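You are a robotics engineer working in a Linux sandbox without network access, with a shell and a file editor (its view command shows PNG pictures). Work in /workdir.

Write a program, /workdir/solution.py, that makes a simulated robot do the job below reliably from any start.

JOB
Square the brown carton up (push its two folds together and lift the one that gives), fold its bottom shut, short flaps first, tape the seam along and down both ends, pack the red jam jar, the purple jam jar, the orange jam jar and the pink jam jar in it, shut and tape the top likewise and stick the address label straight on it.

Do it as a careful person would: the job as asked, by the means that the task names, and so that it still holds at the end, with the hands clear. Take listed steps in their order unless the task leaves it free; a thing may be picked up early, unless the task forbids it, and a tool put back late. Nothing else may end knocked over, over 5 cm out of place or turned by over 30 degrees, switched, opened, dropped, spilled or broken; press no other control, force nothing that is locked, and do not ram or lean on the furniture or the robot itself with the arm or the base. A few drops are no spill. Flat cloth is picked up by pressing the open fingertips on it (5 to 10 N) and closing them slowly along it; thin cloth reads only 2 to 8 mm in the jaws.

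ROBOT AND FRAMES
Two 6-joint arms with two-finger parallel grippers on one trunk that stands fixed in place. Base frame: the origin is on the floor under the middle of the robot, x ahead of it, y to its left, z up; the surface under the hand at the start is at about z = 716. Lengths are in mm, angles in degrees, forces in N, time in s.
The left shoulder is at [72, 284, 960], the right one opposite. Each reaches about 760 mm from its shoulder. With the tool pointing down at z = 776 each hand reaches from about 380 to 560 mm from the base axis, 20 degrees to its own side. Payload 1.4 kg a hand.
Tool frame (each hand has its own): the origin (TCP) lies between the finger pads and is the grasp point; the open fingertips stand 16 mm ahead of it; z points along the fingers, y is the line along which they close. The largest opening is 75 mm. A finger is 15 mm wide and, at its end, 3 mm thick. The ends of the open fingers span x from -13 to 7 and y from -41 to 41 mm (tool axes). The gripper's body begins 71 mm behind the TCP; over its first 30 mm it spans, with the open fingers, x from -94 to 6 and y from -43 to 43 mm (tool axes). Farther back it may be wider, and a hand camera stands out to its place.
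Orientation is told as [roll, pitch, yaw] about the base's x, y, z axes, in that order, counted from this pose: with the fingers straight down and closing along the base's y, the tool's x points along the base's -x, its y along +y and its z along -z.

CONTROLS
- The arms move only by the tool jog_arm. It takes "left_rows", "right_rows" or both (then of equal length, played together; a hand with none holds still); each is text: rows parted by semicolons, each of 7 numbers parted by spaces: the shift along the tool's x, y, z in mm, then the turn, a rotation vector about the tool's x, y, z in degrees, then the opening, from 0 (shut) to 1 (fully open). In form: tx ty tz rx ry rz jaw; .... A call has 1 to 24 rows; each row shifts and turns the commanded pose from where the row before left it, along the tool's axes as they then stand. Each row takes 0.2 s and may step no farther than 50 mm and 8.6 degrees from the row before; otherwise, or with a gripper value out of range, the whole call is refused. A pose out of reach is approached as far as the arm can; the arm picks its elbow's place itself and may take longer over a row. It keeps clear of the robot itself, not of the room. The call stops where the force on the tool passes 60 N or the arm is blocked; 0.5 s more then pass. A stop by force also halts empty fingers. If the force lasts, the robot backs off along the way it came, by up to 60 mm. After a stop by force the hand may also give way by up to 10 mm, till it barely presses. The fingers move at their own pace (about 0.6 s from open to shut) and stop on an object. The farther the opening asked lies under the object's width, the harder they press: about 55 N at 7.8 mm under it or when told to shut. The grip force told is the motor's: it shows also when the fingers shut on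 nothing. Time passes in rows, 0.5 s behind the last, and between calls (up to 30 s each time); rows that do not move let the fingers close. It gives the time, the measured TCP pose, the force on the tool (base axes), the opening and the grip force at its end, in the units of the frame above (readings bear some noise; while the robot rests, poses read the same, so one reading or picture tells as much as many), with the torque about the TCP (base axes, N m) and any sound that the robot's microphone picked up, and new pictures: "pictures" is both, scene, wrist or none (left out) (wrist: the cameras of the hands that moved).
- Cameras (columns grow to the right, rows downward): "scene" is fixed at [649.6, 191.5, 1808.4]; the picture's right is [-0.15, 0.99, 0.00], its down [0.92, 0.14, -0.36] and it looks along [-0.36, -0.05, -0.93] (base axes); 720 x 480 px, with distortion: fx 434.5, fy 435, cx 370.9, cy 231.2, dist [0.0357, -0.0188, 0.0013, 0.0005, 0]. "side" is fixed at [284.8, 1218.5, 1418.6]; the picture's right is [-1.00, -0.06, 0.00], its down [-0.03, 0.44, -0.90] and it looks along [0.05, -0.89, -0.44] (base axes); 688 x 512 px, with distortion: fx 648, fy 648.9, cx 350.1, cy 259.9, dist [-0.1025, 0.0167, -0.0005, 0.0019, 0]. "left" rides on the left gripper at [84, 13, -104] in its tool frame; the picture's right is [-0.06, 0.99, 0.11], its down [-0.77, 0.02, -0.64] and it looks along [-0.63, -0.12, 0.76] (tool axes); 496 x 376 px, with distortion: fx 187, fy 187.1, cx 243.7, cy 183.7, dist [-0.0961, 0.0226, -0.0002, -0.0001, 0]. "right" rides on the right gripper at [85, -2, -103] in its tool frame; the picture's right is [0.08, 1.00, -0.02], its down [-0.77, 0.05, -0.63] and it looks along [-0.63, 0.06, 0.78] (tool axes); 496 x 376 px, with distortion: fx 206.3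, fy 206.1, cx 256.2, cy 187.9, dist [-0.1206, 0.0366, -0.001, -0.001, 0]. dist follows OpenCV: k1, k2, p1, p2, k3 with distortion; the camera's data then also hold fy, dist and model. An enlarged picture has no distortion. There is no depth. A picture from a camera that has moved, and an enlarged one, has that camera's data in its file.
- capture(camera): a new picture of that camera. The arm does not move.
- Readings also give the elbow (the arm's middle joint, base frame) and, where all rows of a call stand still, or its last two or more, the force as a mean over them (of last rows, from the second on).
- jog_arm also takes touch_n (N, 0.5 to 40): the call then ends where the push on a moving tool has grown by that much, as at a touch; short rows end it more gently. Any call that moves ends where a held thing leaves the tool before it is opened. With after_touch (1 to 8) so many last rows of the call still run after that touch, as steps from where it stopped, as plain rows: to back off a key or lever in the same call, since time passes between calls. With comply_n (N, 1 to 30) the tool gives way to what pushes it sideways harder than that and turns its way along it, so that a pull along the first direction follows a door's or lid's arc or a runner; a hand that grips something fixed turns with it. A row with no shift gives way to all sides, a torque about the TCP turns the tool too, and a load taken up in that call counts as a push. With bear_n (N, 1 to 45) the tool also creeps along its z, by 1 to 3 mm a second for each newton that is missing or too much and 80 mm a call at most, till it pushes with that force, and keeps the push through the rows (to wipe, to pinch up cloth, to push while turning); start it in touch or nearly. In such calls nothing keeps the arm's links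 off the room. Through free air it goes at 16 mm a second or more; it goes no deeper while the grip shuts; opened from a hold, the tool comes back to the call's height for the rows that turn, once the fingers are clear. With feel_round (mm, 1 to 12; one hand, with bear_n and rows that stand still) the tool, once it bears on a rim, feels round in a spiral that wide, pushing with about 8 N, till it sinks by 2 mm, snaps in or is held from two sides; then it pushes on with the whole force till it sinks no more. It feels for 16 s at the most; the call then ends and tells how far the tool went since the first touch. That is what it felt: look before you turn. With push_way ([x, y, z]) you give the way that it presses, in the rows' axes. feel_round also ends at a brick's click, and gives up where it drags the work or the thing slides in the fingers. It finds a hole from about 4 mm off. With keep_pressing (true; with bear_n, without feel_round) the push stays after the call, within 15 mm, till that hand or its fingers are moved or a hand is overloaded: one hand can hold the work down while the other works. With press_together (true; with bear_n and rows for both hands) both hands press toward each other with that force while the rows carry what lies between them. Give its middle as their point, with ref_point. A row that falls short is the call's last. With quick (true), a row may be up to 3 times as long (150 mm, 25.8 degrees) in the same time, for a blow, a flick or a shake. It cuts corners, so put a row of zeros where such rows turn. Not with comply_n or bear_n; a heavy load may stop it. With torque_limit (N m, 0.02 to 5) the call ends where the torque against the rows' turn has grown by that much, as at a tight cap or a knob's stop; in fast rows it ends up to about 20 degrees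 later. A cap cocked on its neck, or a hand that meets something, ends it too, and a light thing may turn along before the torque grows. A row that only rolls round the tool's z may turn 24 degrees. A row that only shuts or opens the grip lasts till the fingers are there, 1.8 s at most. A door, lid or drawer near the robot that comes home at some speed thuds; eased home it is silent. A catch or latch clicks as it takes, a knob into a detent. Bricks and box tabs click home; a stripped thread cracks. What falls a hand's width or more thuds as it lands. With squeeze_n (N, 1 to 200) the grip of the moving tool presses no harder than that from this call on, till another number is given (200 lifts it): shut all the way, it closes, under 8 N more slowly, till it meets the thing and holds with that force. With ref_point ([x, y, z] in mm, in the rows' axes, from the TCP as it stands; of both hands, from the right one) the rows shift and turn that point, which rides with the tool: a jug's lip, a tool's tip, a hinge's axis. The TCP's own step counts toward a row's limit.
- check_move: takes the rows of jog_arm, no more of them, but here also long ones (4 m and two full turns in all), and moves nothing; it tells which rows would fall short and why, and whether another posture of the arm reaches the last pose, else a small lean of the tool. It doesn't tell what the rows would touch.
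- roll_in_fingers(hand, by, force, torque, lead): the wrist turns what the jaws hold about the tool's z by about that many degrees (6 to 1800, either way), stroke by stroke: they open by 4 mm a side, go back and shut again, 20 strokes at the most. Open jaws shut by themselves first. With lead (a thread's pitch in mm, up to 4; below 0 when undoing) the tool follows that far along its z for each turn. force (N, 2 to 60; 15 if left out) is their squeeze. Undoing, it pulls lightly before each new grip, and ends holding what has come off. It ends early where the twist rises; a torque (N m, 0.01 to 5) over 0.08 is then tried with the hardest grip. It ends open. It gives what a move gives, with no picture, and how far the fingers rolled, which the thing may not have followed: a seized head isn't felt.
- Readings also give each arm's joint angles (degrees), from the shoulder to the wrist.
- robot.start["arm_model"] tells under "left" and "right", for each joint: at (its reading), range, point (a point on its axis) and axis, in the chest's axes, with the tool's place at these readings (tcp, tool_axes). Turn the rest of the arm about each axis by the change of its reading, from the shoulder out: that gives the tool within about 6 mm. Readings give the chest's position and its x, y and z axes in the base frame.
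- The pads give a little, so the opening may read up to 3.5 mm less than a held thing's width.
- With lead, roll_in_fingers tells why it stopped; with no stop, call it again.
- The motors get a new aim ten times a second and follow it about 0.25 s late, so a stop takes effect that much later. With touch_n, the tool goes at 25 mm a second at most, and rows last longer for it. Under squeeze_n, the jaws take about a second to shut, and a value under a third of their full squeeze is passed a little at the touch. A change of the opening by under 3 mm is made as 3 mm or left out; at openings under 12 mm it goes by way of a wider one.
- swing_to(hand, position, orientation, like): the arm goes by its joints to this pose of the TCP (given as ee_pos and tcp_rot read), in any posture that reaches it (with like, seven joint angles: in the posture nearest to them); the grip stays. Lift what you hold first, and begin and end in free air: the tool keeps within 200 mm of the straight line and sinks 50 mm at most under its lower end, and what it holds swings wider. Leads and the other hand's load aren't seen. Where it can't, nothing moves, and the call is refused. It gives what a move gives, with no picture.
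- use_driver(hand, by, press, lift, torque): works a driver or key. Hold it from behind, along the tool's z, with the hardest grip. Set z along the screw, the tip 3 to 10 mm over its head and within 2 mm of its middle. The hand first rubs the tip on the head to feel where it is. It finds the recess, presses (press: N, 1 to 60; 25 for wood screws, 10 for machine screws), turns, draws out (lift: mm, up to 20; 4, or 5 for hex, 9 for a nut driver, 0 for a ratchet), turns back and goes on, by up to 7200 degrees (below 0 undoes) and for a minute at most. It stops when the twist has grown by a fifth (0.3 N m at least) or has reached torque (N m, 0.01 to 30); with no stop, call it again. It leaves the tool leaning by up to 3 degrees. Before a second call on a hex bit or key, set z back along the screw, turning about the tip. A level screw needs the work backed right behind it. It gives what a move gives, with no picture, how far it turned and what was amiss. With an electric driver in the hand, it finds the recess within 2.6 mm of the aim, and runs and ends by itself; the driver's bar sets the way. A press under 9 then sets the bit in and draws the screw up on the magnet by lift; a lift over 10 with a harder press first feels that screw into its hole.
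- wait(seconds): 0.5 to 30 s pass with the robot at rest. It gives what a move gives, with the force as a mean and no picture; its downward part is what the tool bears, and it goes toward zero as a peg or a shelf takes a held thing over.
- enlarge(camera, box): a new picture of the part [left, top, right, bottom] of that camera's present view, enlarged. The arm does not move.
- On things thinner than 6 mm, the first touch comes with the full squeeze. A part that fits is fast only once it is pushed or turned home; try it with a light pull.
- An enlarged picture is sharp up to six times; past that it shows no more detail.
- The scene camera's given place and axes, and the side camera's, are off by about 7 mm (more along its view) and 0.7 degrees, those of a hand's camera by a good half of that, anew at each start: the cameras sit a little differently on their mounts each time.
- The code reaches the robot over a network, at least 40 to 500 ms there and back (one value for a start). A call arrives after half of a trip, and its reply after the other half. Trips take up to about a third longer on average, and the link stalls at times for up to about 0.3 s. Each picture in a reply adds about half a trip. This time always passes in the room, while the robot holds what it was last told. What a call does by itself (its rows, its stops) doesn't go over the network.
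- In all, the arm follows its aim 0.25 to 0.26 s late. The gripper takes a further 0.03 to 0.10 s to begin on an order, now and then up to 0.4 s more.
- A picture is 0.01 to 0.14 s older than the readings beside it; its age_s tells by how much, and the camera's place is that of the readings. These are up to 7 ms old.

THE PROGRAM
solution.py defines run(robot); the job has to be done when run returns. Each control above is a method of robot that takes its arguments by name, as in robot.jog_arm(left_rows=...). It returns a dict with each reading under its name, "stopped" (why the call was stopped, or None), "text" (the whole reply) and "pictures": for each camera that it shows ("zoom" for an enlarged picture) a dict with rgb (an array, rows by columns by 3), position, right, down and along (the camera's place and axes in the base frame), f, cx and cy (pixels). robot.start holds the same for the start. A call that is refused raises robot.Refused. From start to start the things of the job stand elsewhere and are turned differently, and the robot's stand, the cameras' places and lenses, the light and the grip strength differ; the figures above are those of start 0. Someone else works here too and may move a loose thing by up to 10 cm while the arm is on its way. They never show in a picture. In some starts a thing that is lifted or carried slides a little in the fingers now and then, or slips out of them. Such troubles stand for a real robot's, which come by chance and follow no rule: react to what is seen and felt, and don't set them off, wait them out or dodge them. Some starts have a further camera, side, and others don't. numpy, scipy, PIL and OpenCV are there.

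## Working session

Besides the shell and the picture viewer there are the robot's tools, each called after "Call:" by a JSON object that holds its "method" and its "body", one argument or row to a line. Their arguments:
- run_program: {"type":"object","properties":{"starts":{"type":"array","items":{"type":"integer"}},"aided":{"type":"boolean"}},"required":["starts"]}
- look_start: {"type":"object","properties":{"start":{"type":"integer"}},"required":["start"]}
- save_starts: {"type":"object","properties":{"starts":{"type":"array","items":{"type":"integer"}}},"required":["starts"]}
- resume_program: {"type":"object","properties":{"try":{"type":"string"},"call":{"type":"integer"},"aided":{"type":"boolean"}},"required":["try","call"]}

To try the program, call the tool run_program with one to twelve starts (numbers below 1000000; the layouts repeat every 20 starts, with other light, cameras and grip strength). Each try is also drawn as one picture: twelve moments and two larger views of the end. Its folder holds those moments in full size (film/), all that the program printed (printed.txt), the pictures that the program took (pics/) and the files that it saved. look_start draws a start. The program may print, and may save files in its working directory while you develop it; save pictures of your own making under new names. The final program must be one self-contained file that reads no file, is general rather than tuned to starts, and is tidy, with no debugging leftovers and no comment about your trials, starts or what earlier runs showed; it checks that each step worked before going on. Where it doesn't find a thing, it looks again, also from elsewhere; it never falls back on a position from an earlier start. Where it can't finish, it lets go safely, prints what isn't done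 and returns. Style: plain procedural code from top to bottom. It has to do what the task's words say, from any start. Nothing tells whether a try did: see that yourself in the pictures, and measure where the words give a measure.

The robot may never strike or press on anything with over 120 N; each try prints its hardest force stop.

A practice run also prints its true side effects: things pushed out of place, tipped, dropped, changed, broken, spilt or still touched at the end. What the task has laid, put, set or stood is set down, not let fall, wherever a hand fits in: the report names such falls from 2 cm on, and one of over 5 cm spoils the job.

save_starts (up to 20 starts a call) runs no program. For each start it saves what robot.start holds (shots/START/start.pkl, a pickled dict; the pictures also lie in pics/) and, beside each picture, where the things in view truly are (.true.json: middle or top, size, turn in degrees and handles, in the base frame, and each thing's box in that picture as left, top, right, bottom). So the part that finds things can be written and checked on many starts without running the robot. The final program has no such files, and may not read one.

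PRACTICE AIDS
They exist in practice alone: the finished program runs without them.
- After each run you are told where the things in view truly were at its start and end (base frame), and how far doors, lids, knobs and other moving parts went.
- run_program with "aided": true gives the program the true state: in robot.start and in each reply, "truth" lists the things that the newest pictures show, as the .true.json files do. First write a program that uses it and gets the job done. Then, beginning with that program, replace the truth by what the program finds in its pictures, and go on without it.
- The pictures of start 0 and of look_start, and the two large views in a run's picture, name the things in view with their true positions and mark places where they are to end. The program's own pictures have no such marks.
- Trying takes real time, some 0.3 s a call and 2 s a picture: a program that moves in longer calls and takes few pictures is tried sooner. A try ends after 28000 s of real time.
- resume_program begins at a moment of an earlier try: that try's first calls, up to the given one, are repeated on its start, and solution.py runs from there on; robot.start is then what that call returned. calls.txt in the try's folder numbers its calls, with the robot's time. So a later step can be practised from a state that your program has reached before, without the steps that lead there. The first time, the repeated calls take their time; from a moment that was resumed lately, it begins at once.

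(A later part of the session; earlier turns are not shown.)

```bash
cd /workdir && ls runs/050_start8; for r in 047 048 049 050 051 052 053; do echo == $r;  cut -c1-200 runs/${r}_start8/printed.txt | head -22; done | sed 's/bw=[0-9.]* //; s/ g[0-9]*//g' | cut -c1-175 | head -90
```

```text
calls.txt
film
film.png
pics
printed.txt
solution.py
state
truth.jsonl
== 047
[158 437s/11s] clamped tips(-42,80,-65)(-41,-77,-72) box(438,1,850) az39 t0 | bbf=90 fbf=90 lbf=90 rbf=90 btf=9 rw=92  L(356,37,786) F(5,-10,-5) R(455,-84,778) F(-3,4,0)
[159 439s/15s] lifted tips(-39,79,-65)(-44,-78,-70) box(454,17,880) az41 t22 | bbf=90 fbf=90 lbf=90 rbf=90 btf=9 rw=92  L(356,39,836) F(4,-7,-2) R(452,-85,829) F(-4,4,2)
[160 441s/18s] lifted tips(-36,79,-65)(-49,-77,-70) box(456,24,890) az49 t52 | bbf=90 fbf=90 lbf=90 rbf=90 btf=9 rw=92  L(349,33,886) F(4,-7,-2) R(445,-90,879) F(-3,3,2)
[161 443s/20s] lifted tips(46,-75,-77)(55,77,-75) box(435,7,848) az11 t76 | bbf=90 fbf=90 lbf=90 rbf=90 btf=8 ftf=6 lw=92 rw=92  L(344,25,919) F(3,-6,-1) R(436,-97,910) F(-3,4
[162 444s/23s] lifted tips(56,-67,-102)(58,78,-83) box(401,-22,844) az32 t41 | bbf=90 fbf=90 lbf=90 rbf=90 btf=7 ftf=12 lw=92 rw=92  L(346,21,959) F(3,-4,-1) R(435,-94,943) F(
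[163 446s/26s] lifted tips(-1,-54,-149)(-3,68,-139) box(413,4,781) az36 t4 | bbf=90 fbf=90 lbf=90 rbf=90 ftf=2 lw=92 rw=92  L(386,40,933) F(2,-4,-2) R(457,-59,915) F(-2,2,0)
[164 449s/29s] lifted tips(30,-45,-124)(25,59,-126) box(421,8,776) az37 t0 | bbf=90 fbf=90 lbf=90 rbf=90 ftf=2 lw=92 rw=92  L(418,63,900) F(2,-3,-2) R(477,-24,902) F(1,2,-3)
[165 450s/31s] lifted tips(37,-33,-106)(27,57,-123) box(430,19,776) az39 t0 | bbf=90 fbf=90 lbf=90 rbf=90 btf=7 ftf=4 lw=92 rw=92  L(438,68,883) F(2,-3,-4) R(487,-9,899) F(2,4
[166 454s/35s] free box(434,17,776) az40 t0 | bbf=90 fbf=90 rbf=90 btf=-13 ftf=-7 lw=92 rw=92  L(385,126,946) F(0,0,0) R(546,-72,944) F(0,-1,0)
== 048
free (435,2,850) (-1,105,-9)(-0.7,-4.5,-3.5) lean45 (1,-106,-10)(0.2,0.5,-1.0) lean43
clamp (435,2,850) (-0,79,-7)(-0.9,-9.8,-3.6) lean45 (-0,-83,-16)(-0.8,5.1,0.9) lean43
lift (436,3,879) (0,79,-7)(-0.1,-5.3,-0.4) lean46 (-0,-81,-14)(-0.8,4.6,1.5) lean43
f5.0 (436,3,879) (0,79,-7)(-0.1,-5.2,-0.4) lean46 (-0,-81,-14)(-0.8,4.6,1.6) lean43
f4.0 (436,2,881) (0,79,-8)(-0.5,-5.0,-0.7) lean44 (-0,-81,-14)(0.4,4.1,0.9) lean44
f3.0 (435,3,880) (0,80,-8)(-0.5,-4.5,-0.9) lean45 (0,-81,-14)(0.2,2.8,1.0) lean44
f2.5 (435,2,879) (0,79,-8)(-0.4,-4.0,-0.8) lean45 (0,-82,-14)(-0.2,2.4,1.3) lean43
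f2.0 (435,2,880) (0,80,-8)(-0.4,-4.0,-1.1) lean45 (0,-82,-15)(-0.3,1.9,1.4) lean43
f1.5 (435,3,881) (0,80,-8)(-0.4,-3.9,-1.3) lean44 (0,-82,-14)(0.3,1.8,0.8) lean43
f1.0 (439,5,877) (-0,80,-6)(-0.2,-3.4,-1.3) lean45 (-3,-82,-11)(-0.6,1.2,0.9) lean42
f0.5 (437,4,861) (-6,80,10)(-0.3,-3.2,-1.3) lean44 (-1,-83,5)(-0.2,0.7,1.0) lean44
== 049
[158 438s/14s] clamped tips(-40,82,-64)(-36,-82,-72) box(435,-2,850) az40 t0 | bbf=90 fbf=90 lbf=90 rbf=90 btf=9 rw=92  L(352,36,786) F(5,-9,-3) R(459,-87,778) F(-5,5,0)
[159 440s/18s] lifted tips(-36,82,-65)(-44,-83,-71) box(449,20,880) az46 t24 | bbf=90 fbf=90 lbf=90 rbf=90 btf=8 rw=92  L(350,37,836) F(5,-8,-1) R(459,-86,832) F(-6,4,1)
[160 442s/22s] lifted tips(32,-80,-61)(47,73,-98) box(441,36,844) az-31 t89 | bbf=90 fbf=90 lbf=90 rbf=90 btf=15 ftf=3 lw=92 rw=92  L(346,30,889) F(4,-7,-2) R(448,-90,880) F(-
[161 444s/25s] lifted tips(32,-78,-59)(51,69,-106) box(419,28,856) az5 t77 | bbf=90 fbf=90 lbf=90 rbf=90 btf=16 ftf=3 lw=92 rw=92  L(340,23,922) F(5,-8,-2) R(438,-96,908) F(-4
[162 446s/28s] lifted tips(38,-75,-55)(42,61,-123) box(362,-3,861) az35 t41 | bbf=90 fbf=90 lbf=90 rbf=90 btf=19 ftf=3 lw=92 rw=92  L(340,23,956) F(4,-6,-1) R(437,-94,943) F(-
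[163 448s/32s] lifted tips(9,-56,-128)(-21,62,-148) box(381,29,800) az51 t22 | bbf=90 fbf=90 lbf=90 rbf=90 btf=4 ftf=3 lw=92 rw=92  L(383,39,940) F(1,-1,-2) R(455,-58,915) F(-
[164 450s/34s] lifted tips(46,-9,-115)(20,112,-107) box(388,29,776) az49 t0 | bbf=90 fbf=90 lbf=90 rbf=90 btf=4 lw=92 rw=92  L(412,69,891) F(1,-3,-1) R(486,-30,883) F(-1,-1,0)
[165 452s/37s] lifted tips(54,9,-110)(24,114,-68) box(392,33,787) az49 t7 | bbf=90 fbf=90 lbf=90 rbf=90 btf=4 ftf=10 lw=92 rw=92  L(443,77,890) F(1,-3,-5) R(500,-18,852) F(-2,
[166 455s/42s] free box(392,41,776) az55 t0 | bbf=90 fbf=90 rbf=90 btf=4 lw=92 rw=92  L(385,127,946) F(0,-0,0) R(547,-74,945) F(-1,-1,0)
== 050
162 k0 jaw0.0 e(5,-6)(4,-1) | c 0(-11,-10)(-12,-10) | l 0 | t -0 tilt-0 | d 0(-11,60)(-31,4) | f 0(429,31,850)az43
169 k0 jaw0.0 e(3,1)(-3,1) | c 0(-17,-9)(-17,-3) | l 0 | t 0 tilt-0 | d 0(-30,63)(-46,5) | f -0(437,49,850)az40
176 k0 jaw0.0 e(1,-3)(-4,-2) | c 1(-17,-16)(-20,-10) | l 0 | t 0 tilt0 | d -0(-58,77)(-93,2) | f 0(472,71,849)az43
183 k0 jaw0.0 e(-6,4)(-3,8) | c -0(-25,-2)(-27,4) | l -0 | t -0 tilt-1 | d -0(-82,62)(-103,11) | f -0(479,91,848)az41
190 k0 jaw0.5 e(8,1)(-6,8) | c 0(-20,-2)(-16,0) | l -0 | t -0 tilt-1 | d -0(-116,79)(-161,11) | f 0(509,121,848)az45
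197 k0 jaw0.5 e(-4,2)(4,7) | c 0(-23,-11)(-18,1) | l -0 | t -0 tilt-2 | d -4(-143,75)(-178,17) | f -0(546,124,848)az37
204 k0 jaw0.5 e(-6,-1)(-4,6) | c 1(-29,-1)(-24,-1) | l -0 | t -0 tilt-2 | d -4(-178,66)(-217,17) | f -0(551,162,848)az40
212 k0 jaw0.5 e(-1,5)(0,4) | c 1(-23,-3)(-20,1) | l 0 | t 0 tilt-2 | d -3(-198,57)(-247,13) | f -0(561,203,848)az43
220 k0 jaw0.5 e(-1,3)(0,5) | c 1(-28,15)(-16,6) | l 0 | t 0 tilt-2 | d 0(-232,22)(-293,5) | f 0(560,239,848)az54
228 k0 jaw0.5 e(-8,6)(8,-0) | c 0(-34,14)(-19,4) | l 1 | t 1 tilt-2 | d 1(-226,18)(-241,-1) | f 1(560,212,848)az34
236 k0 jaw0.5 e(-7,2)(6,-3) | c 0(-28,-0)(-16,-11) | l -0 | t -0 tilt-2 | d -0(-247,16)(-265,-5) | f -0(561,246,848)az40
244 k0 jaw0.5 e(-2,5)(2,-0) | c -0(-27,11)(-14,0) | l -0 | t -0 tilt-2 | d -0(-252,18)(-291,-1) | f -0(559,249,848)az48
== 051
   !! BEAM call 158 left 10 / 22 0
162 k0 jaw0.0 e(5,-6)(4,-1) | c 0(-22,-3)(-16,-11) | l 9 | t 78 tilt-3 z895 F6.0 | d 90(-32,15)(-26,-11) | f 90(425,-7,830)az43
   !! BEAM call 165 left 10 / 22 -19
169 k1 jaw0.0 e(3,1)(-3,1) | c 0(-15,-38)(-5,-35) | l 45 | t 95 tilt-3 z880 F8.2 | d 90(-33,-49)(-1,-37) | f 90(408,-15,776)az44
   !! BEAM call 172 left 7 / 22 -37
   [172] left hand out of reach, approached as far as the arm can: row 9 (row 9: the arm would meet the robot's body; short by 9.0 mm and 0
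   !! BEAM call 173 left 0 / 15 -32
176 k2 jaw0.0 e(1,-3)(-5,-2) | c -0(24,-68)(24,-56) | l 0 | t 0 tilt-0 z776 F0.4 | d 8(-11,-137)(23,-128) | f -0(418,-26,776)az49
== 052
[173 490s/91s] shifted box(423,-8,776) az30 t0 | bbf=90 fbf=90 lw=92 rw=92  L(360,93,927) F(1,-2,-2) R(477,-106,922) F(0,-0,1)
[179 498s/101s]ripped | lw=92 C[387, 60, 776] y31 t90 L(332,379,970) F(1,0,-4) R(404,-410,778) F(-0,-0,-0)
[183 510s/121s] in box(423,-8,776) az30 t0 | bbf=90 fbf=90 lbf=90 rbf=90 rw=92  L(332,379,970) F(1,0,-4) R(445,46,786) F(0,0,0)
[186 516s/129s] out box(424,-7,776) az30 t0 | rbf=90 rw=92  L(332,379,970) F(1,0,-4) R(450,49,983) F(-0,-0,1)
[('(56,38,-10)', 0), ('(-154,-265,-12)', 0), ('(-96,-356,-12)', 0), ('(-170,-381,-12)', 0)]
[190 524s/139s]ripped | bbf=90 lbf=90 lw=92 C[388, 61, 776] y30 t90 L(332,379,970) F(1,0,-4) R(428,-312,778) F(0,-0,-0)
[194 536s/159s] in box(424,-7,776) az30 t0 | bbf=90 fbf=90 lbf=90 rbf=90 lw=92  L(332,379,970) F(1,0,-4) R(373,5,788) F(0,1,-1)
[197 541s/165s] out box(424,-7,776) az30 t0 | lbf=90 lw=92 rw=92  L(332,379,970) F(1,0,-4) R(374,5,979) F(-0,-0,1)
[('(56,38,-10)', 0), ('(-27,38,-10)', 0), ('(-96,-356,-12)', 0), ('(-170,-381,-12)', 0)]
[201 548s/173s]ripped | bbf=90 lw=92 C[388, 61, 776] y30 t90 L(332,379,970) F(1,0,-4) R(526,-361,780) F(0,-0,-0)
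[206 563s/198s] in box(424,-7,776) az30 t0 | bbf=90 fbf=90 lbf=90 rbf=90 rw=92  L(332,379,970) F(1,0,-4) R(480,-12,786) F(1,-0,0)
[209 568s/204s] out box(424,-6,776) az30 t0 | lw=92 rw=92  L(332,379,970) F(1,0,-4) R(486,-12,983) F(0,-0,1)
[('(56,38,-10)', 0), ('(-27,38,-10)', 0), ('(54,-34,-10)', 0), ('(-170,-381,-12)', 0)]
[214 579s/217s]ripped | C[388, 61, 776] y30 t90 L(332,379,970) F(1,0,-4) R(471,-421,779) F(-0,-0,-0)
[219 594s/239s] in box(424,-7,776) az30 t0 | bbf=90 fbf=90 lbf=90 rbf=90 lw=92  L(332,379,970) F(1,0,-4) R(407,-54,784) F(1,-0,0)
[222 599s/246s] out box(424,-7,776) az30 t0 | lbf=90 lw=92 rw=92  L(332,379,970) F(1,0,-4) R(409,-55,979) F(0,-0,1)
[('(56,38,-10)', 0), ('(-27,38,-10)', 0), ('(54,-34,-10)', 0), ('(-30,-34,-10)', 0)]
== 053
[225 607s/174s] short box(424,-7,776) az30 t0 | fbf=90 lbf=90 rbf=90 ltf=42 rtf=39 lw=92 rw=92  L(429,24,875) F(-2,-3,-4) R(379,-45,863) F(0,1,-1)
[226 609s/179s] short box(424,-7,776) az30 t0 | bbf=90 fbf=90 lbf=90 ltf=84 rtf=81 lw=92 rw=92  L(408,14,829) F(2,-2,-9) R(394,-37,821) F(-1,-1,-3)
[229 613s/187s] one hand box(424,-7,776) az30 t0 | bbf=90 fbf=90 lbf=90 rbf=90 ltf=102 rtf=93 lw=92  L(405,13,812) F(-1,0,-8) R(342,-68,929) F(-2,-1,2)
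   [231] the left forearm leant on something, up to 16 N
   !! ARMS call 233 9 / 12 -2
[233 621s/204s] right box(424,-7,776) az30 t0 | bbf=90 fbf=90 lbf=90 rbf=90 btf=41 ltf=105 rtf=94 lw=92  L(405,13,810) F(1,-2,-7) R(448,-46,870) F(-2,5,-4)
   !! ARMS call 234 0 / 28 7
[236 628s/217s] out box(424,-6,776) az30 t0 | bbf=90 lbf=90 btf=90 ltf=90 rtf=90 lw=92 rw=92  L(369,92,889) F(2,-5,-5) R(438,-31,830) F(-0,2,-7)
[237 632s/225s] left box(424,-7,776) az30 t0 | bbf=90 fbf=90 btf=90 ftf=90 ltf=90 rtf=90 lw=92 rw=92  L(399,29,824) F(2,-7,-12) R(439,-31,829) F(0,2,-9)
[245 651s/260s] straddle box(424,-7,776) az30 t0 | bbf=90 fbf=90 rbf=90 btf=88 ftf=90 ltf=90 rtf=90 lw=92 rw=92  L(399,29,823) F(2,-7,-16) R(450,18,833) F(0,4,-14)
[246 653s/263s] held box(424,-7,776) az30 t0 | bbf=90 fbf=90 lbf=90 rbf=90 btf=88 ftf=90 ltf=90 rtf=90 rw=92  L(381,66,904) F(1,-2,-1) R(450,18,833) F(0,4,-14)
Traceback (most recent call last):
  File "solution.py", line 706, in run
```

```bash
cd /workdir && ls && ls src dev && wc -l src/* dev/steps.py && cat mk && cat src/a_arm.py
```

```text
__pycache__
dev
mk
out
pics
runs
shots
solution.py
src
start0
v
dev:
aid.py
beam.py
c1.py
cals.py
coll.py
devlib.py
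devlib2.py
dry.py
e1.py
e10.py
e11.py
e12.py
e13.py
e14.py
e15.py
e2.py
e20.py
e21.py
e3.py
e4.py
e5.py
e6.py
e7.py
e8.py
e9.py
f1.py
f2.py
f3.py
fit1.py
fit2.py
fit3.py
fit4.py
fit5.py
fr.py
g.py
geo.py
grid.py
gun0.py
lib.py
m.py
maps.py
mont.py
off.py
s1.py
s2.py
s3.py
s4.py
s5.py
s6.py
s7.py
steps.py
stiff.py
t0.py
t1.py
t2.py
t3.py
t4.py
t5.py
t6.py
t7.py
tl.py

src:
a_arm.py
b_motion.py
c_vision.py
d_survey.py
e_plan.py
  194 src/a_arm.py
  228 src/b_motion.py
  424 src/c_vision.py
  139 src/d_survey.py
   25 src/e_plan.py
  302 dev/steps.py
 1312 total
#!/bin/bash
cd /workdir; cat src/[a-y]_*.py dev/devlib2.py "$@" > solution.py; python3 -m py_compile solution.py
"""Squares up a carton, tapes its bottom, packs four jam jars, tapes its top and sticks the label on."""
import math
import re

import cv2
import numpy as np
from scipy.optimize import least_squares
from scipy.spatial.transform import Rotation

HANDS = ("left", "right")
X, Y, UP = np.eye(3)
S = {}      # what is known of the robot and the work


class Trouble(Exception):
    """A step that could not be done."""


# ---------------------------------------------------------------- geometry

def vec(*parts):
    return np.array(parts, float)


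def norm(v):
    return np.linalg.norm(v, axis=-1)


def unit(v):
    return v / np.maximum(norm(v), 1e-9)[..., None]


def sin(angle):
    return np.sin(np.radians(angle))


def cos(angle):
    return np.cos(np.radians(angle))


def atan(y, x):
    return np.degrees(np.arctan2(y, x))


def wrap(angle, period=360.0):
    return (angle + period / 2) % period - period / 2


def rotvec(R):
    return np.degrees(cv2.Rodrigues(R)[0].ravel())


def from_rotvec(v):
    return cv2.Rodrigues(np.radians(v))[0]


def turn(axis, angle):
    return from_rotvec(unit(axis) * angle)


def about(k, angles):
    """Rotations about the k-th axis, one for each angle."""
    R = np.zeros(np.shape(angles) + (3, 3))
    i, j, c, s = (k + 1) % 3, (k + 2) % 3, cos(angles), sin(angles)
    R[..., k, k], R[..., i, i], R[..., j, j], R[..., j, i], R[..., i, j] = 1, c, c, s, -s
    return R


def axes(z, x):
    """Tool axes with the fingers along z and the tool's x nearest to the given way."""
    z = unit(z)
    x = unit(x - z * (x @ z))
    return np.column_stack([x, np.cross(z, x), z])


def lean(way, angle, x):
    """Tool axes with the fingers turned by an angle from straight down toward a level way."""
    return axes(unit(way) * sin(angle) - UP * cos(angle), x)


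def box_gap(spheres, middle, A, half):
    """The least distance from balls (x, y, z, radius) to a box."""
    d = np.abs((spheres[..., :3] - middle) @ A) - half
    return (norm(np.maximum(d, 0)) + np.minimum(d.max(axis=-1), 0) - spheres[..., 3]).min(axis=-1)


def balls_gap(one, other):
    one, other = one[..., :, None, :], other[..., None, :, :]
    return (norm(one[..., :3] - other[..., :3]) - one[..., 3] - other[..., 3]).min(axis=(-1, -2))


# ---------------------------------------------------------------- the arms

DOWN_POSE = np.diag([-1.0, 1.0, -1.0])
BASE = {"left": vec(60, 300, 960), "right": vec(60, -300, 960)}
LOWEST, HIGHEST = vec(-140, -88, 16, -88, 2, -118), vec(140, 118, 175, 88, 178, 118)
SPRINGS = vec(80, 80, 80, 10, 10, 10)       # N m for a radian that a joint gives
FINGERTIP = vec(0, 0, 16)
BEAM = (vec(30, 0, 862), np.eye(3), vec(140, 410, 32))
HAND_BALLS = np.array([(0, 0, 4, 10), (-10, 0, -20, 18), (-16, 0, -46, 23), (-48, 0, -44, 22), (-78, 0, -56, 22),
                       (-12, 26, -75, 19), (-12, -26, -75, 19), (-76, 26, -75, 19), (-76, -26, -75, 19),
                       (-44, 0, -105, 32), (-44, 0, -140, 31), (-44, 0, -172, 31),
                       (25, 0, -118, 10), (55, 0, -118, 10), (91, 0, -116, 22)], float)


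def other(hand):
    return HANDS[hand == "left"]


def joints(hand, p, R):
    """Joint angles for a tool pose; out of reach, the elbow is told beyond its limit."""
    origin, tilt = S["base"][hand]
    w = (p - 166.3 * R[..., 2] - 44 * R[..., 0] - origin) @ tilt
    swivel = atan(w[..., 1], w[..., 0])
    A = about(2, -swivel) @ tilt.T @ R
    pitch = atan(-A[..., 0, 2], -A[..., 2, 2])
    side = np.degrees(np.arcsin(np.clip(A[..., 1, 2], -1, 1)))
    B = DOWN_POSE @ about(0, -side) @ about(1, -pitch) @ A
    r, h = np.hypot(w[..., 0], w[..., 1]) - 20 + 74 * sin(pitch), w[..., 2] + 74 * cos(pitch)
    d = np.hypot(r, h)
    bend = np.degrees(np.arccos(np.clip((d * d - 264 ** 2 - 252.24 ** 2) / (2 * 264 * 252.24), -1, 1)))
    shoulder = atan(r, h) - atan(252.24 * sin(bend), 264 + 252.24 * cos(bend))
    elbow = bend + 13.76 - np.maximum(d - 516.24, 0) / 4
    return np.stack([swivel, shoulder, elbow, 180 + pitch - shoulder - elbow, 90 - side, atan(B[..., 1, 0], B[..., 0, 0])], axis=-1)


def links(hand, q):
    """The elbow, the forearm's end, the wrist with its axes, and the tool's pose."""
    origin, tilt = S["base"][hand]
    swivel = tilt @ about(2, q[..., 0])
    elbow = origin + 20 * swivel[..., 0] + 264 * (swivel @ about(1, q[..., 1]))[..., 2]
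    knuckle = elbow + 252.24 * (swivel @ about(1, q[..., 1] + q[..., 2] - 13.76))[..., 2]
    A = swivel @ about(1, q[..., 1] + q[..., 2] + q[..., 3] - 180)
    wrist = knuckle - 74 * A[..., 2]
    R = A @ about(0, 90 - q[..., 4]) @ DOWN_POSE @ about(2, q[..., 5])
    return elbow, knuckle, wrist, A, wrist + 166.3 * R[..., 2] + 44 * R[..., 0], R


def forward(hand, q):
    return links(hand, q)[4:]


def margin(q):
    """Degrees left to the nearest joint limit."""
    return np.minimum(q - LOWEST, HIGHEST - q).min(axis=-1)


def balls(hand, q, jaw=0.0):
    """Balls (x, y, z, radius) that cover a hand, what it holds, and its arm."""
    elbow, knuckle, wrist, A, p, R = links(hand, q)
    spread = vec(0, 37 * jaw, 0, 0)
    local = np.vstack([HAND_BALLS[:4] + spread, HAND_BALLS[:4] - spread, HAND_BALLS[4:], S["load"][hand]])
    arm = [wrist + 62 * A[..., 0], wrist + 45 * A[..., 0] + 50 * A[..., 2]]
    arm += [knuckle + t * (elbow - knuckle) for t in np.linspace(0, 1, 6)] + [elbow + t * (BASE[hand] - elbow) for t in (0.2, 0.4, 0.6, 0.8)]
    middles = np.concatenate([p[..., None, :] + local[:, :3] @ np.swapaxes(R, -1, -2), np.stack(arm, axis=-2)], axis=-2)
    radii = np.r_[local[:, 3], 36, 32, 40, 36, 36, 36, 42, 55, 42, 38, 38, 38]
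    return np.concatenate([middles, np.broadcast_to(radii[:, None], middles.shape[:-1] + (1,))], axis=-1)


def jacobian(hand, q, at):
    """Metres for a radian that a point of the tool moves with each joint."""
    p, R = forward(hand, q + 0.01 * np.eye(7, 6))
    point = p + R @ at
    return (point[:6] - point[6]).T / 1000 / math.radians(0.01)


def pushing(hand, p, R, push, at=FINGERTIP):
    """The pose to ask for so that the soft arm stands at (p, R) while a point of the tool pushes with a force."""
    q = joints(hand, p, R)
    return forward(hand, q + np.degrees(jacobian(hand, q, at).T @ push / SPRINGS))


def misread(hand, q):
    """By how much the joints' true angles differ from the motors': an offset, and the play that the arm's weight takes up."""
    _, knuckle, wrist, A, p, R = links(hand, q)
    palm = p + R @ vec(-36, 0, -100)
    levers = [(np.cross(UP, palm - hinge) * axis).sum(axis=-1) for hinge, axis in ((knuckle, A[..., 1]), (wrist, -A[..., 0]), (wrist, R[..., 2]))]
    return S["offsets"][hand] + 0.25 * np.tanh(np.stack(levers, axis=-1) / vec(10, 12, 6)) @ np.eye(6)[3:]


def rectified(hand, p, R):
    """A pose told by the robot, moved along with the arm's true base."""
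    origin, tilt = S["base"][hand]
    return origin + tilt @ (p - BASE[hand]), tilt @ R


def motor_angles(hand):
    R = Rotation.from_euler("xyz", S["reading"][hand + "_tcp_rot"], degrees=True).as_matrix() @ DOWN_POSE
    return joints(hand, *rectified(hand, vec(*S["reading"][hand + "_ee_pos"]), R))


def posture(hand):
    q = motor_angles(hand)
    return q + misread(hand, q)
```

```bash
cd /workdir && cat src/b_motion.py
```

```text
def pose(hand):
    return forward(hand, posture(hand))


def fingertip(hand, at=FINGERTIP):
    p, R = pose(hand)
    return p + R @ at


def opening(hand):
    return S["reading"][hand + "_finger_gap"]


def felt(hand, at=FINGERTIP):
    """The force with which a point of the tool pushes, from how far the joints give."""
    q = posture(hand)
    return np.linalg.lstsq(jacobian(hand, q, at).T / SPRINGS[:, None], np.radians(S["aim"][hand][:6] - q), rcond=None)[0]


# ---------------------------------------------------------------- moving

def strides(hand, track, step, degrees):
    """How many rows each piece of a track of joint angles needs."""
    p, R = forward(hand, track[:, :6])
    turned = np.degrees(np.arccos(np.clip(((R[1:] * R[:-1]).sum(axis=(1, 2)) - 1) / 2, -1, 1)))
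    return np.maximum(norm(np.diff(p, axis=0)) / step, turned / degrees)


def between(track, places):
    return np.column_stack([np.interp(places, range(len(track)), column) for column in track.T])


def play(robot, tracks, **options):
    """Plays tracks of true joint angles and openings."""
    for hand, track in tracks.items():
        track = np.vstack([S["aim"][hand], track])
        motors = np.clip(track[:, :6] - misread(hand, track[:, :6]), LOWEST, HIGHEST)
        tracks[hand] = np.column_stack([np.vstack([S["sent"][hand], motors[1:]]), track])
    counts = np.ceil(np.max([strides(hand, track, 48, 8.3) for hand, track in tracks.items()], axis=0) + 1e-6)
    places = np.concatenate([i + np.arange(1, n + 1) / n for i, n in enumerate(counts)])
    check_tracks(tracks)  #DEV
    for part in np.array_split(places, math.ceil(len(places) / 24)):
        send(robot, {hand: between(track, part) for hand, track in tracks.items()}, options)


def send(robot, tracks, options):
    """Makes one call, and keeps count of where the motors were sent."""
    rows = {}
    for hand, track in tracks.items():
        p, R = forward(hand, np.vstack([S["sent"][hand], track[:, :6]]))
        steps = [(*(p[i + 1] - p[i]) @ R[i], *rotvec(R[i].T @ R[i + 1]), jaw) for i, jaw in enumerate(track[:, 12])]
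        rows[hand + "_rows"] = ";".join(" ".join("%.4f" % number for number in step) for step in steps)
    S["reading"] = reply = robot.jog_arm(**rows, **options)
    S["heard"] += re.findall(r"\w+", reply.get("heard") or "")
    short = {hand: reply[key] for hand in HANDS for key in reply if key.startswith(hand + " hand out of reach")}
    stop = reply["stopped"] or " ".join(short.values())
    for hand, track in tracks.items():
        row = re.search(r"row (\d+)", stop)
        track = track[:max(int(row.group(1)), 1)] if row else track
        (a, b), (A, B) = forward(hand, np.vstack([S["sent"][hand], track[:, :6]])[-2:])
        S["sent"][hand], S["aim"][hand] = np.split(track[-1], [6])
        missing = re.search(r"short by ([\d.]+) mm and ([\d.]+)", short.get(hand, ""))
        if missing:
            length, angle = map(float, missing.groups())
            S["sent"][hand] = joints(hand, b + unit(a - b) * length, B @ turn(rotvec(B.T @ A), angle))
        if "measured one" in stop:
            S["sent"][hand] = motor_angles(hand)
        if stop:
            take_aim(hand, track[-1, 12])
    after_call(reply)  #DEV
    if stop:
        raise Trouble(stop)


def take_aim(hand, jaw):
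    """Goes on from where the motors were last sent."""
    S["aim"][hand] = np.r_[S["sent"][hand] + misread(hand, S["sent"][hand]), jaw]


def named(left, right):
    return {hand: part for hand, part in zip(HANDS, (left, right)) if part is not None}


def state_of(hand, way):
    """Joint angles and opening for a waypoint (position, axes, opening); an opening of None stays as it is."""
    return np.r_[np.clip(joints(hand, *way[:2]), LOWEST - 4, HIGHEST + 4), S["aim"][hand][6] if way[2] is None else way[2]]


def move(robot, left=None, right=None, step=15.0, degrees=6.0, **options):
    """Moves the hands together along straight lines through their waypoints."""
    ways = {hand: way if isinstance(way, list) else [way] for hand, way in named(left, right).items()}
    tracks = {hand: [S["aim"][hand]] for hand in ways}
    for i in range(max(map(len, ways.values()))):
        ends = {}
        for hand, way in ways.items():
            p, R, jaw = way[min(i, len(way) - 1)]
            ends[hand] = np.array([tracks[hand][-1], state_of(hand, (p, R, tracks[hand][-1][6] if jaw is None else jaw))])
        n = math.ceil(max(strides(hand, pair, step, degrees)[0] for hand, pair in ends.items()) + 1e-6)
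        for hand, pair in ends.items():
            (a, b), (A, B) = forward(hand, pair[:, :6])
            tracks[hand] += [state_of(hand, (a + (b - a) * k, A @ from_rotvec(rotvec(A.T @ B) * k), pair[1, 6])) for k in np.arange(1, n + 1) / n]
    play(robot, {hand: track[1:] for hand, track in tracks.items()}, **options)


def both(robot, pairs, **options):
    move(robot, [pair[0] for pair in pairs], [pair[1] for pair in pairs], **options)


def grip(robot, left=None, right=None, **options):
    play(robot, {hand: [np.r_[S["aim"][hand][:6], jaw]] for hand, jaw in named(left, right).items()}, **options)


def room(spheres, but=()):
    """The distances from balls to the table, the robot's beam and each known thing."""
    boxes = [BEAM] + [box for name, parts in S["things"].items() if name not in but for box in parts]
    return np.array([(spheres[..., 2] - spheres[..., 3]).min(axis=-1) - S["table"]] + [box_gap(spheres, *box) for box in boxes])


def stays_clear(gaps, spheres):
    """Whether a way keeps a good distance from everything, except near ends that lie closer."""
    gone = np.r_[0, np.cumsum(norm(np.diff(spheres[..., :3], axis=0)).max(axis=1))]
    asked = np.minimum(np.minimum(gaps[..., :1] + gone / 8, gaps[..., -1:] + (gone[-1] - gone) / 8) - 3, 22)
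    return (gaps >= asked).all()


def route(hand, start, goal, beside=None):
    """Postures between which the arm can swing freely from start to goal, or None."""
    jaw = max(start[6], goal[6])

    def gaps(spheres):
        return room(spheres) if beside is None else np.vstack([room(spheres), balls_gap(spheres, beside) - 15])

    def free(a, b):
        spheres = balls(hand, np.linspace(a, b, 3 + int(np.abs(b - a).max() / 2))[:, :6], jaw)
        return stays_clear(gaps(spheres), spheres)

    if free(start, goal):
        return np.array([start, goal])
    chance = np.random.default_rng(0)
    nodes = start + (goal - start) * chance.uniform(-0.3, 1.3, (500, 1)).clip(0, 1)
    nodes[:, :6] += chance.normal(size=(500, 6)) * chance.uniform(3, 35, (500, 1))
    nodes = nodes[margin(nodes[:, :6]) > 5]
    nodes = np.vstack([start, goal, nodes[gaps(balls(hand, nodes[:, :6], jaw)).min(axis=0) > 22][:200]])
    length = norm((nodes[:, None] - nodes)[..., :6] * vec(1.5, 1.5, 1.2, 1, 1, 0.7)) + 10
    cost, paths, offers = {0: 0.0}, {0: [0]}, np.full(length.shape, np.inf)
    offers[0, 2:] = (length[0] + 1.5 * length[1])[2:]
    for _ in range(2000):
        i, j = np.unravel_index(offers.argmin(), offers.shape)
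        if np.isinf(offers[i, j]):
            break
        offers[i, j] = np.inf
        if free(nodes[i], nodes[j]):
            cost[j], paths[j] = cost[i] + length[i, j], paths[i] + [j]
            if free(nodes[j], goal):
                return nodes[paths[j] + [1]]
            offers[j] = cost[j] + length[j] + 1.5 * length[1]
            offers[:, [1, *paths]] = np.inf
    return None


def follow(robot, routes, step, **options):
    """Plays routes of equal length at an even pace."""
    spent = np.r_[0, np.cumsum(np.max([strides(h, r, step, 7.5) for h, r in routes.items()], axis=0) + 1e-6)]
    places = np.interp(np.linspace(0, spent[-1], 1 + math.ceil(spent[-1]))[1:], spent, range(len(spent)))
    play(robot, {hand: between(track, places) for hand, track in routes.items()}, **options)


def evenly(postures):
    gone = np.r_[0, np.cumsum(norm(np.diff(postures, axis=0)) + 1e-6)]
    return between(postures, np.interp(np.linspace(0, gone[-1], 120), gone, range(len(gone))))


def swing(robot, left=None, right=None, step=42.0, **options):
    """Takes the hands through free air to a waypoint each, round all known things and each other."""
    goals = {hand: state_of(hand, way) for hand, way in named(left, right).items()}
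    if len(goals) == 2:
        routes = {hand: route(hand, S["aim"][hand], goal) for hand, goal in goals.items()}
        if all(found is not None for found in routes.values()):
            routes = {hand: evenly(found) for hand, found in routes.items()}
            spheres = [balls(hand, track[:, :6], track[:, 6].max()) for hand, track in routes.items()]
            if stays_clear(balls_gap(*spheres) - 15, np.concatenate(spheres, axis=1)):
                return follow(robot, routes, step, **options)
    for order in (list(goals), list(goals)[::-1])[:len(goals)]:
        states, routes = dict(S["aim"]), {}
        for hand in order:
            still = states[other(hand)]
            routes[hand] = route(hand, states[hand], goals[hand], balls(other(hand), still[:6], still[6]))
            states[hand] = goals[hand]
        if all(found is not None for found in routes.values()):
            for hand in order:
                follow(robot, {hand: evenly(routes[hand])}, step, **options)
            return
    raise Trouble("no free way for the arm")


SPARE = vec(5, 5, 14, 6, 12, 4)


def tip(hand, point, R, jaw=None, push=None, at=FINGERTIP):
    """A waypoint that puts a point of the hand at a place, pushing with a force. The tool leans off R if the reach needs it."""
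    nudges = np.array([turn(axis, 0.1) for axis in np.eye(3)] + [np.eye(3)])
    for _ in range(40):
        q = joints(hand, point - nudges @ R @ at, nudges @ R)
        lack = (np.maximum(np.maximum(LOWEST + SPARE - q, q - HIGHEST + SPARE.clip(0, 8)), 0) ** 2).sum(axis=1)
        if lack[3] < 0.5:
            break
        R = turn(lack[3] - lack[:3], 1.0) @ R
    p = point - R @ at
    return (p, R, jaw) if push is None else (*pushing(hand, p, R, push, at), jaw)


def aside(hand, jaw=None):
    """A waypoint beside the robot, out of the cameras' way."""
    return (*forward(hand, vec(80 if hand == "left" else -80, 0, 90, 65, 90, 0)), jaw)


def wake(robot):
    S.update(reading=robot.start, heard=[], things={}, table=718.0, aim={})
    S["base"] = {hand: (BASE[hand], np.eye(3)) for hand in HANDS}
    S["offsets"] = {hand: np.zeros(6) for hand in HANDS}
    S["mount"] = {camera: np.zeros(6) for camera in (*HANDS, "scene")}
    S["load"] = {hand: np.zeros((0, 4)) for hand in HANDS}
    S["sent"] = {hand: motor_angles(hand) for hand in HANDS}
    S["tint"] = {}
    for hand in HANDS:
        take_aim(hand, min(opening(hand) / 75, 1.0))
```

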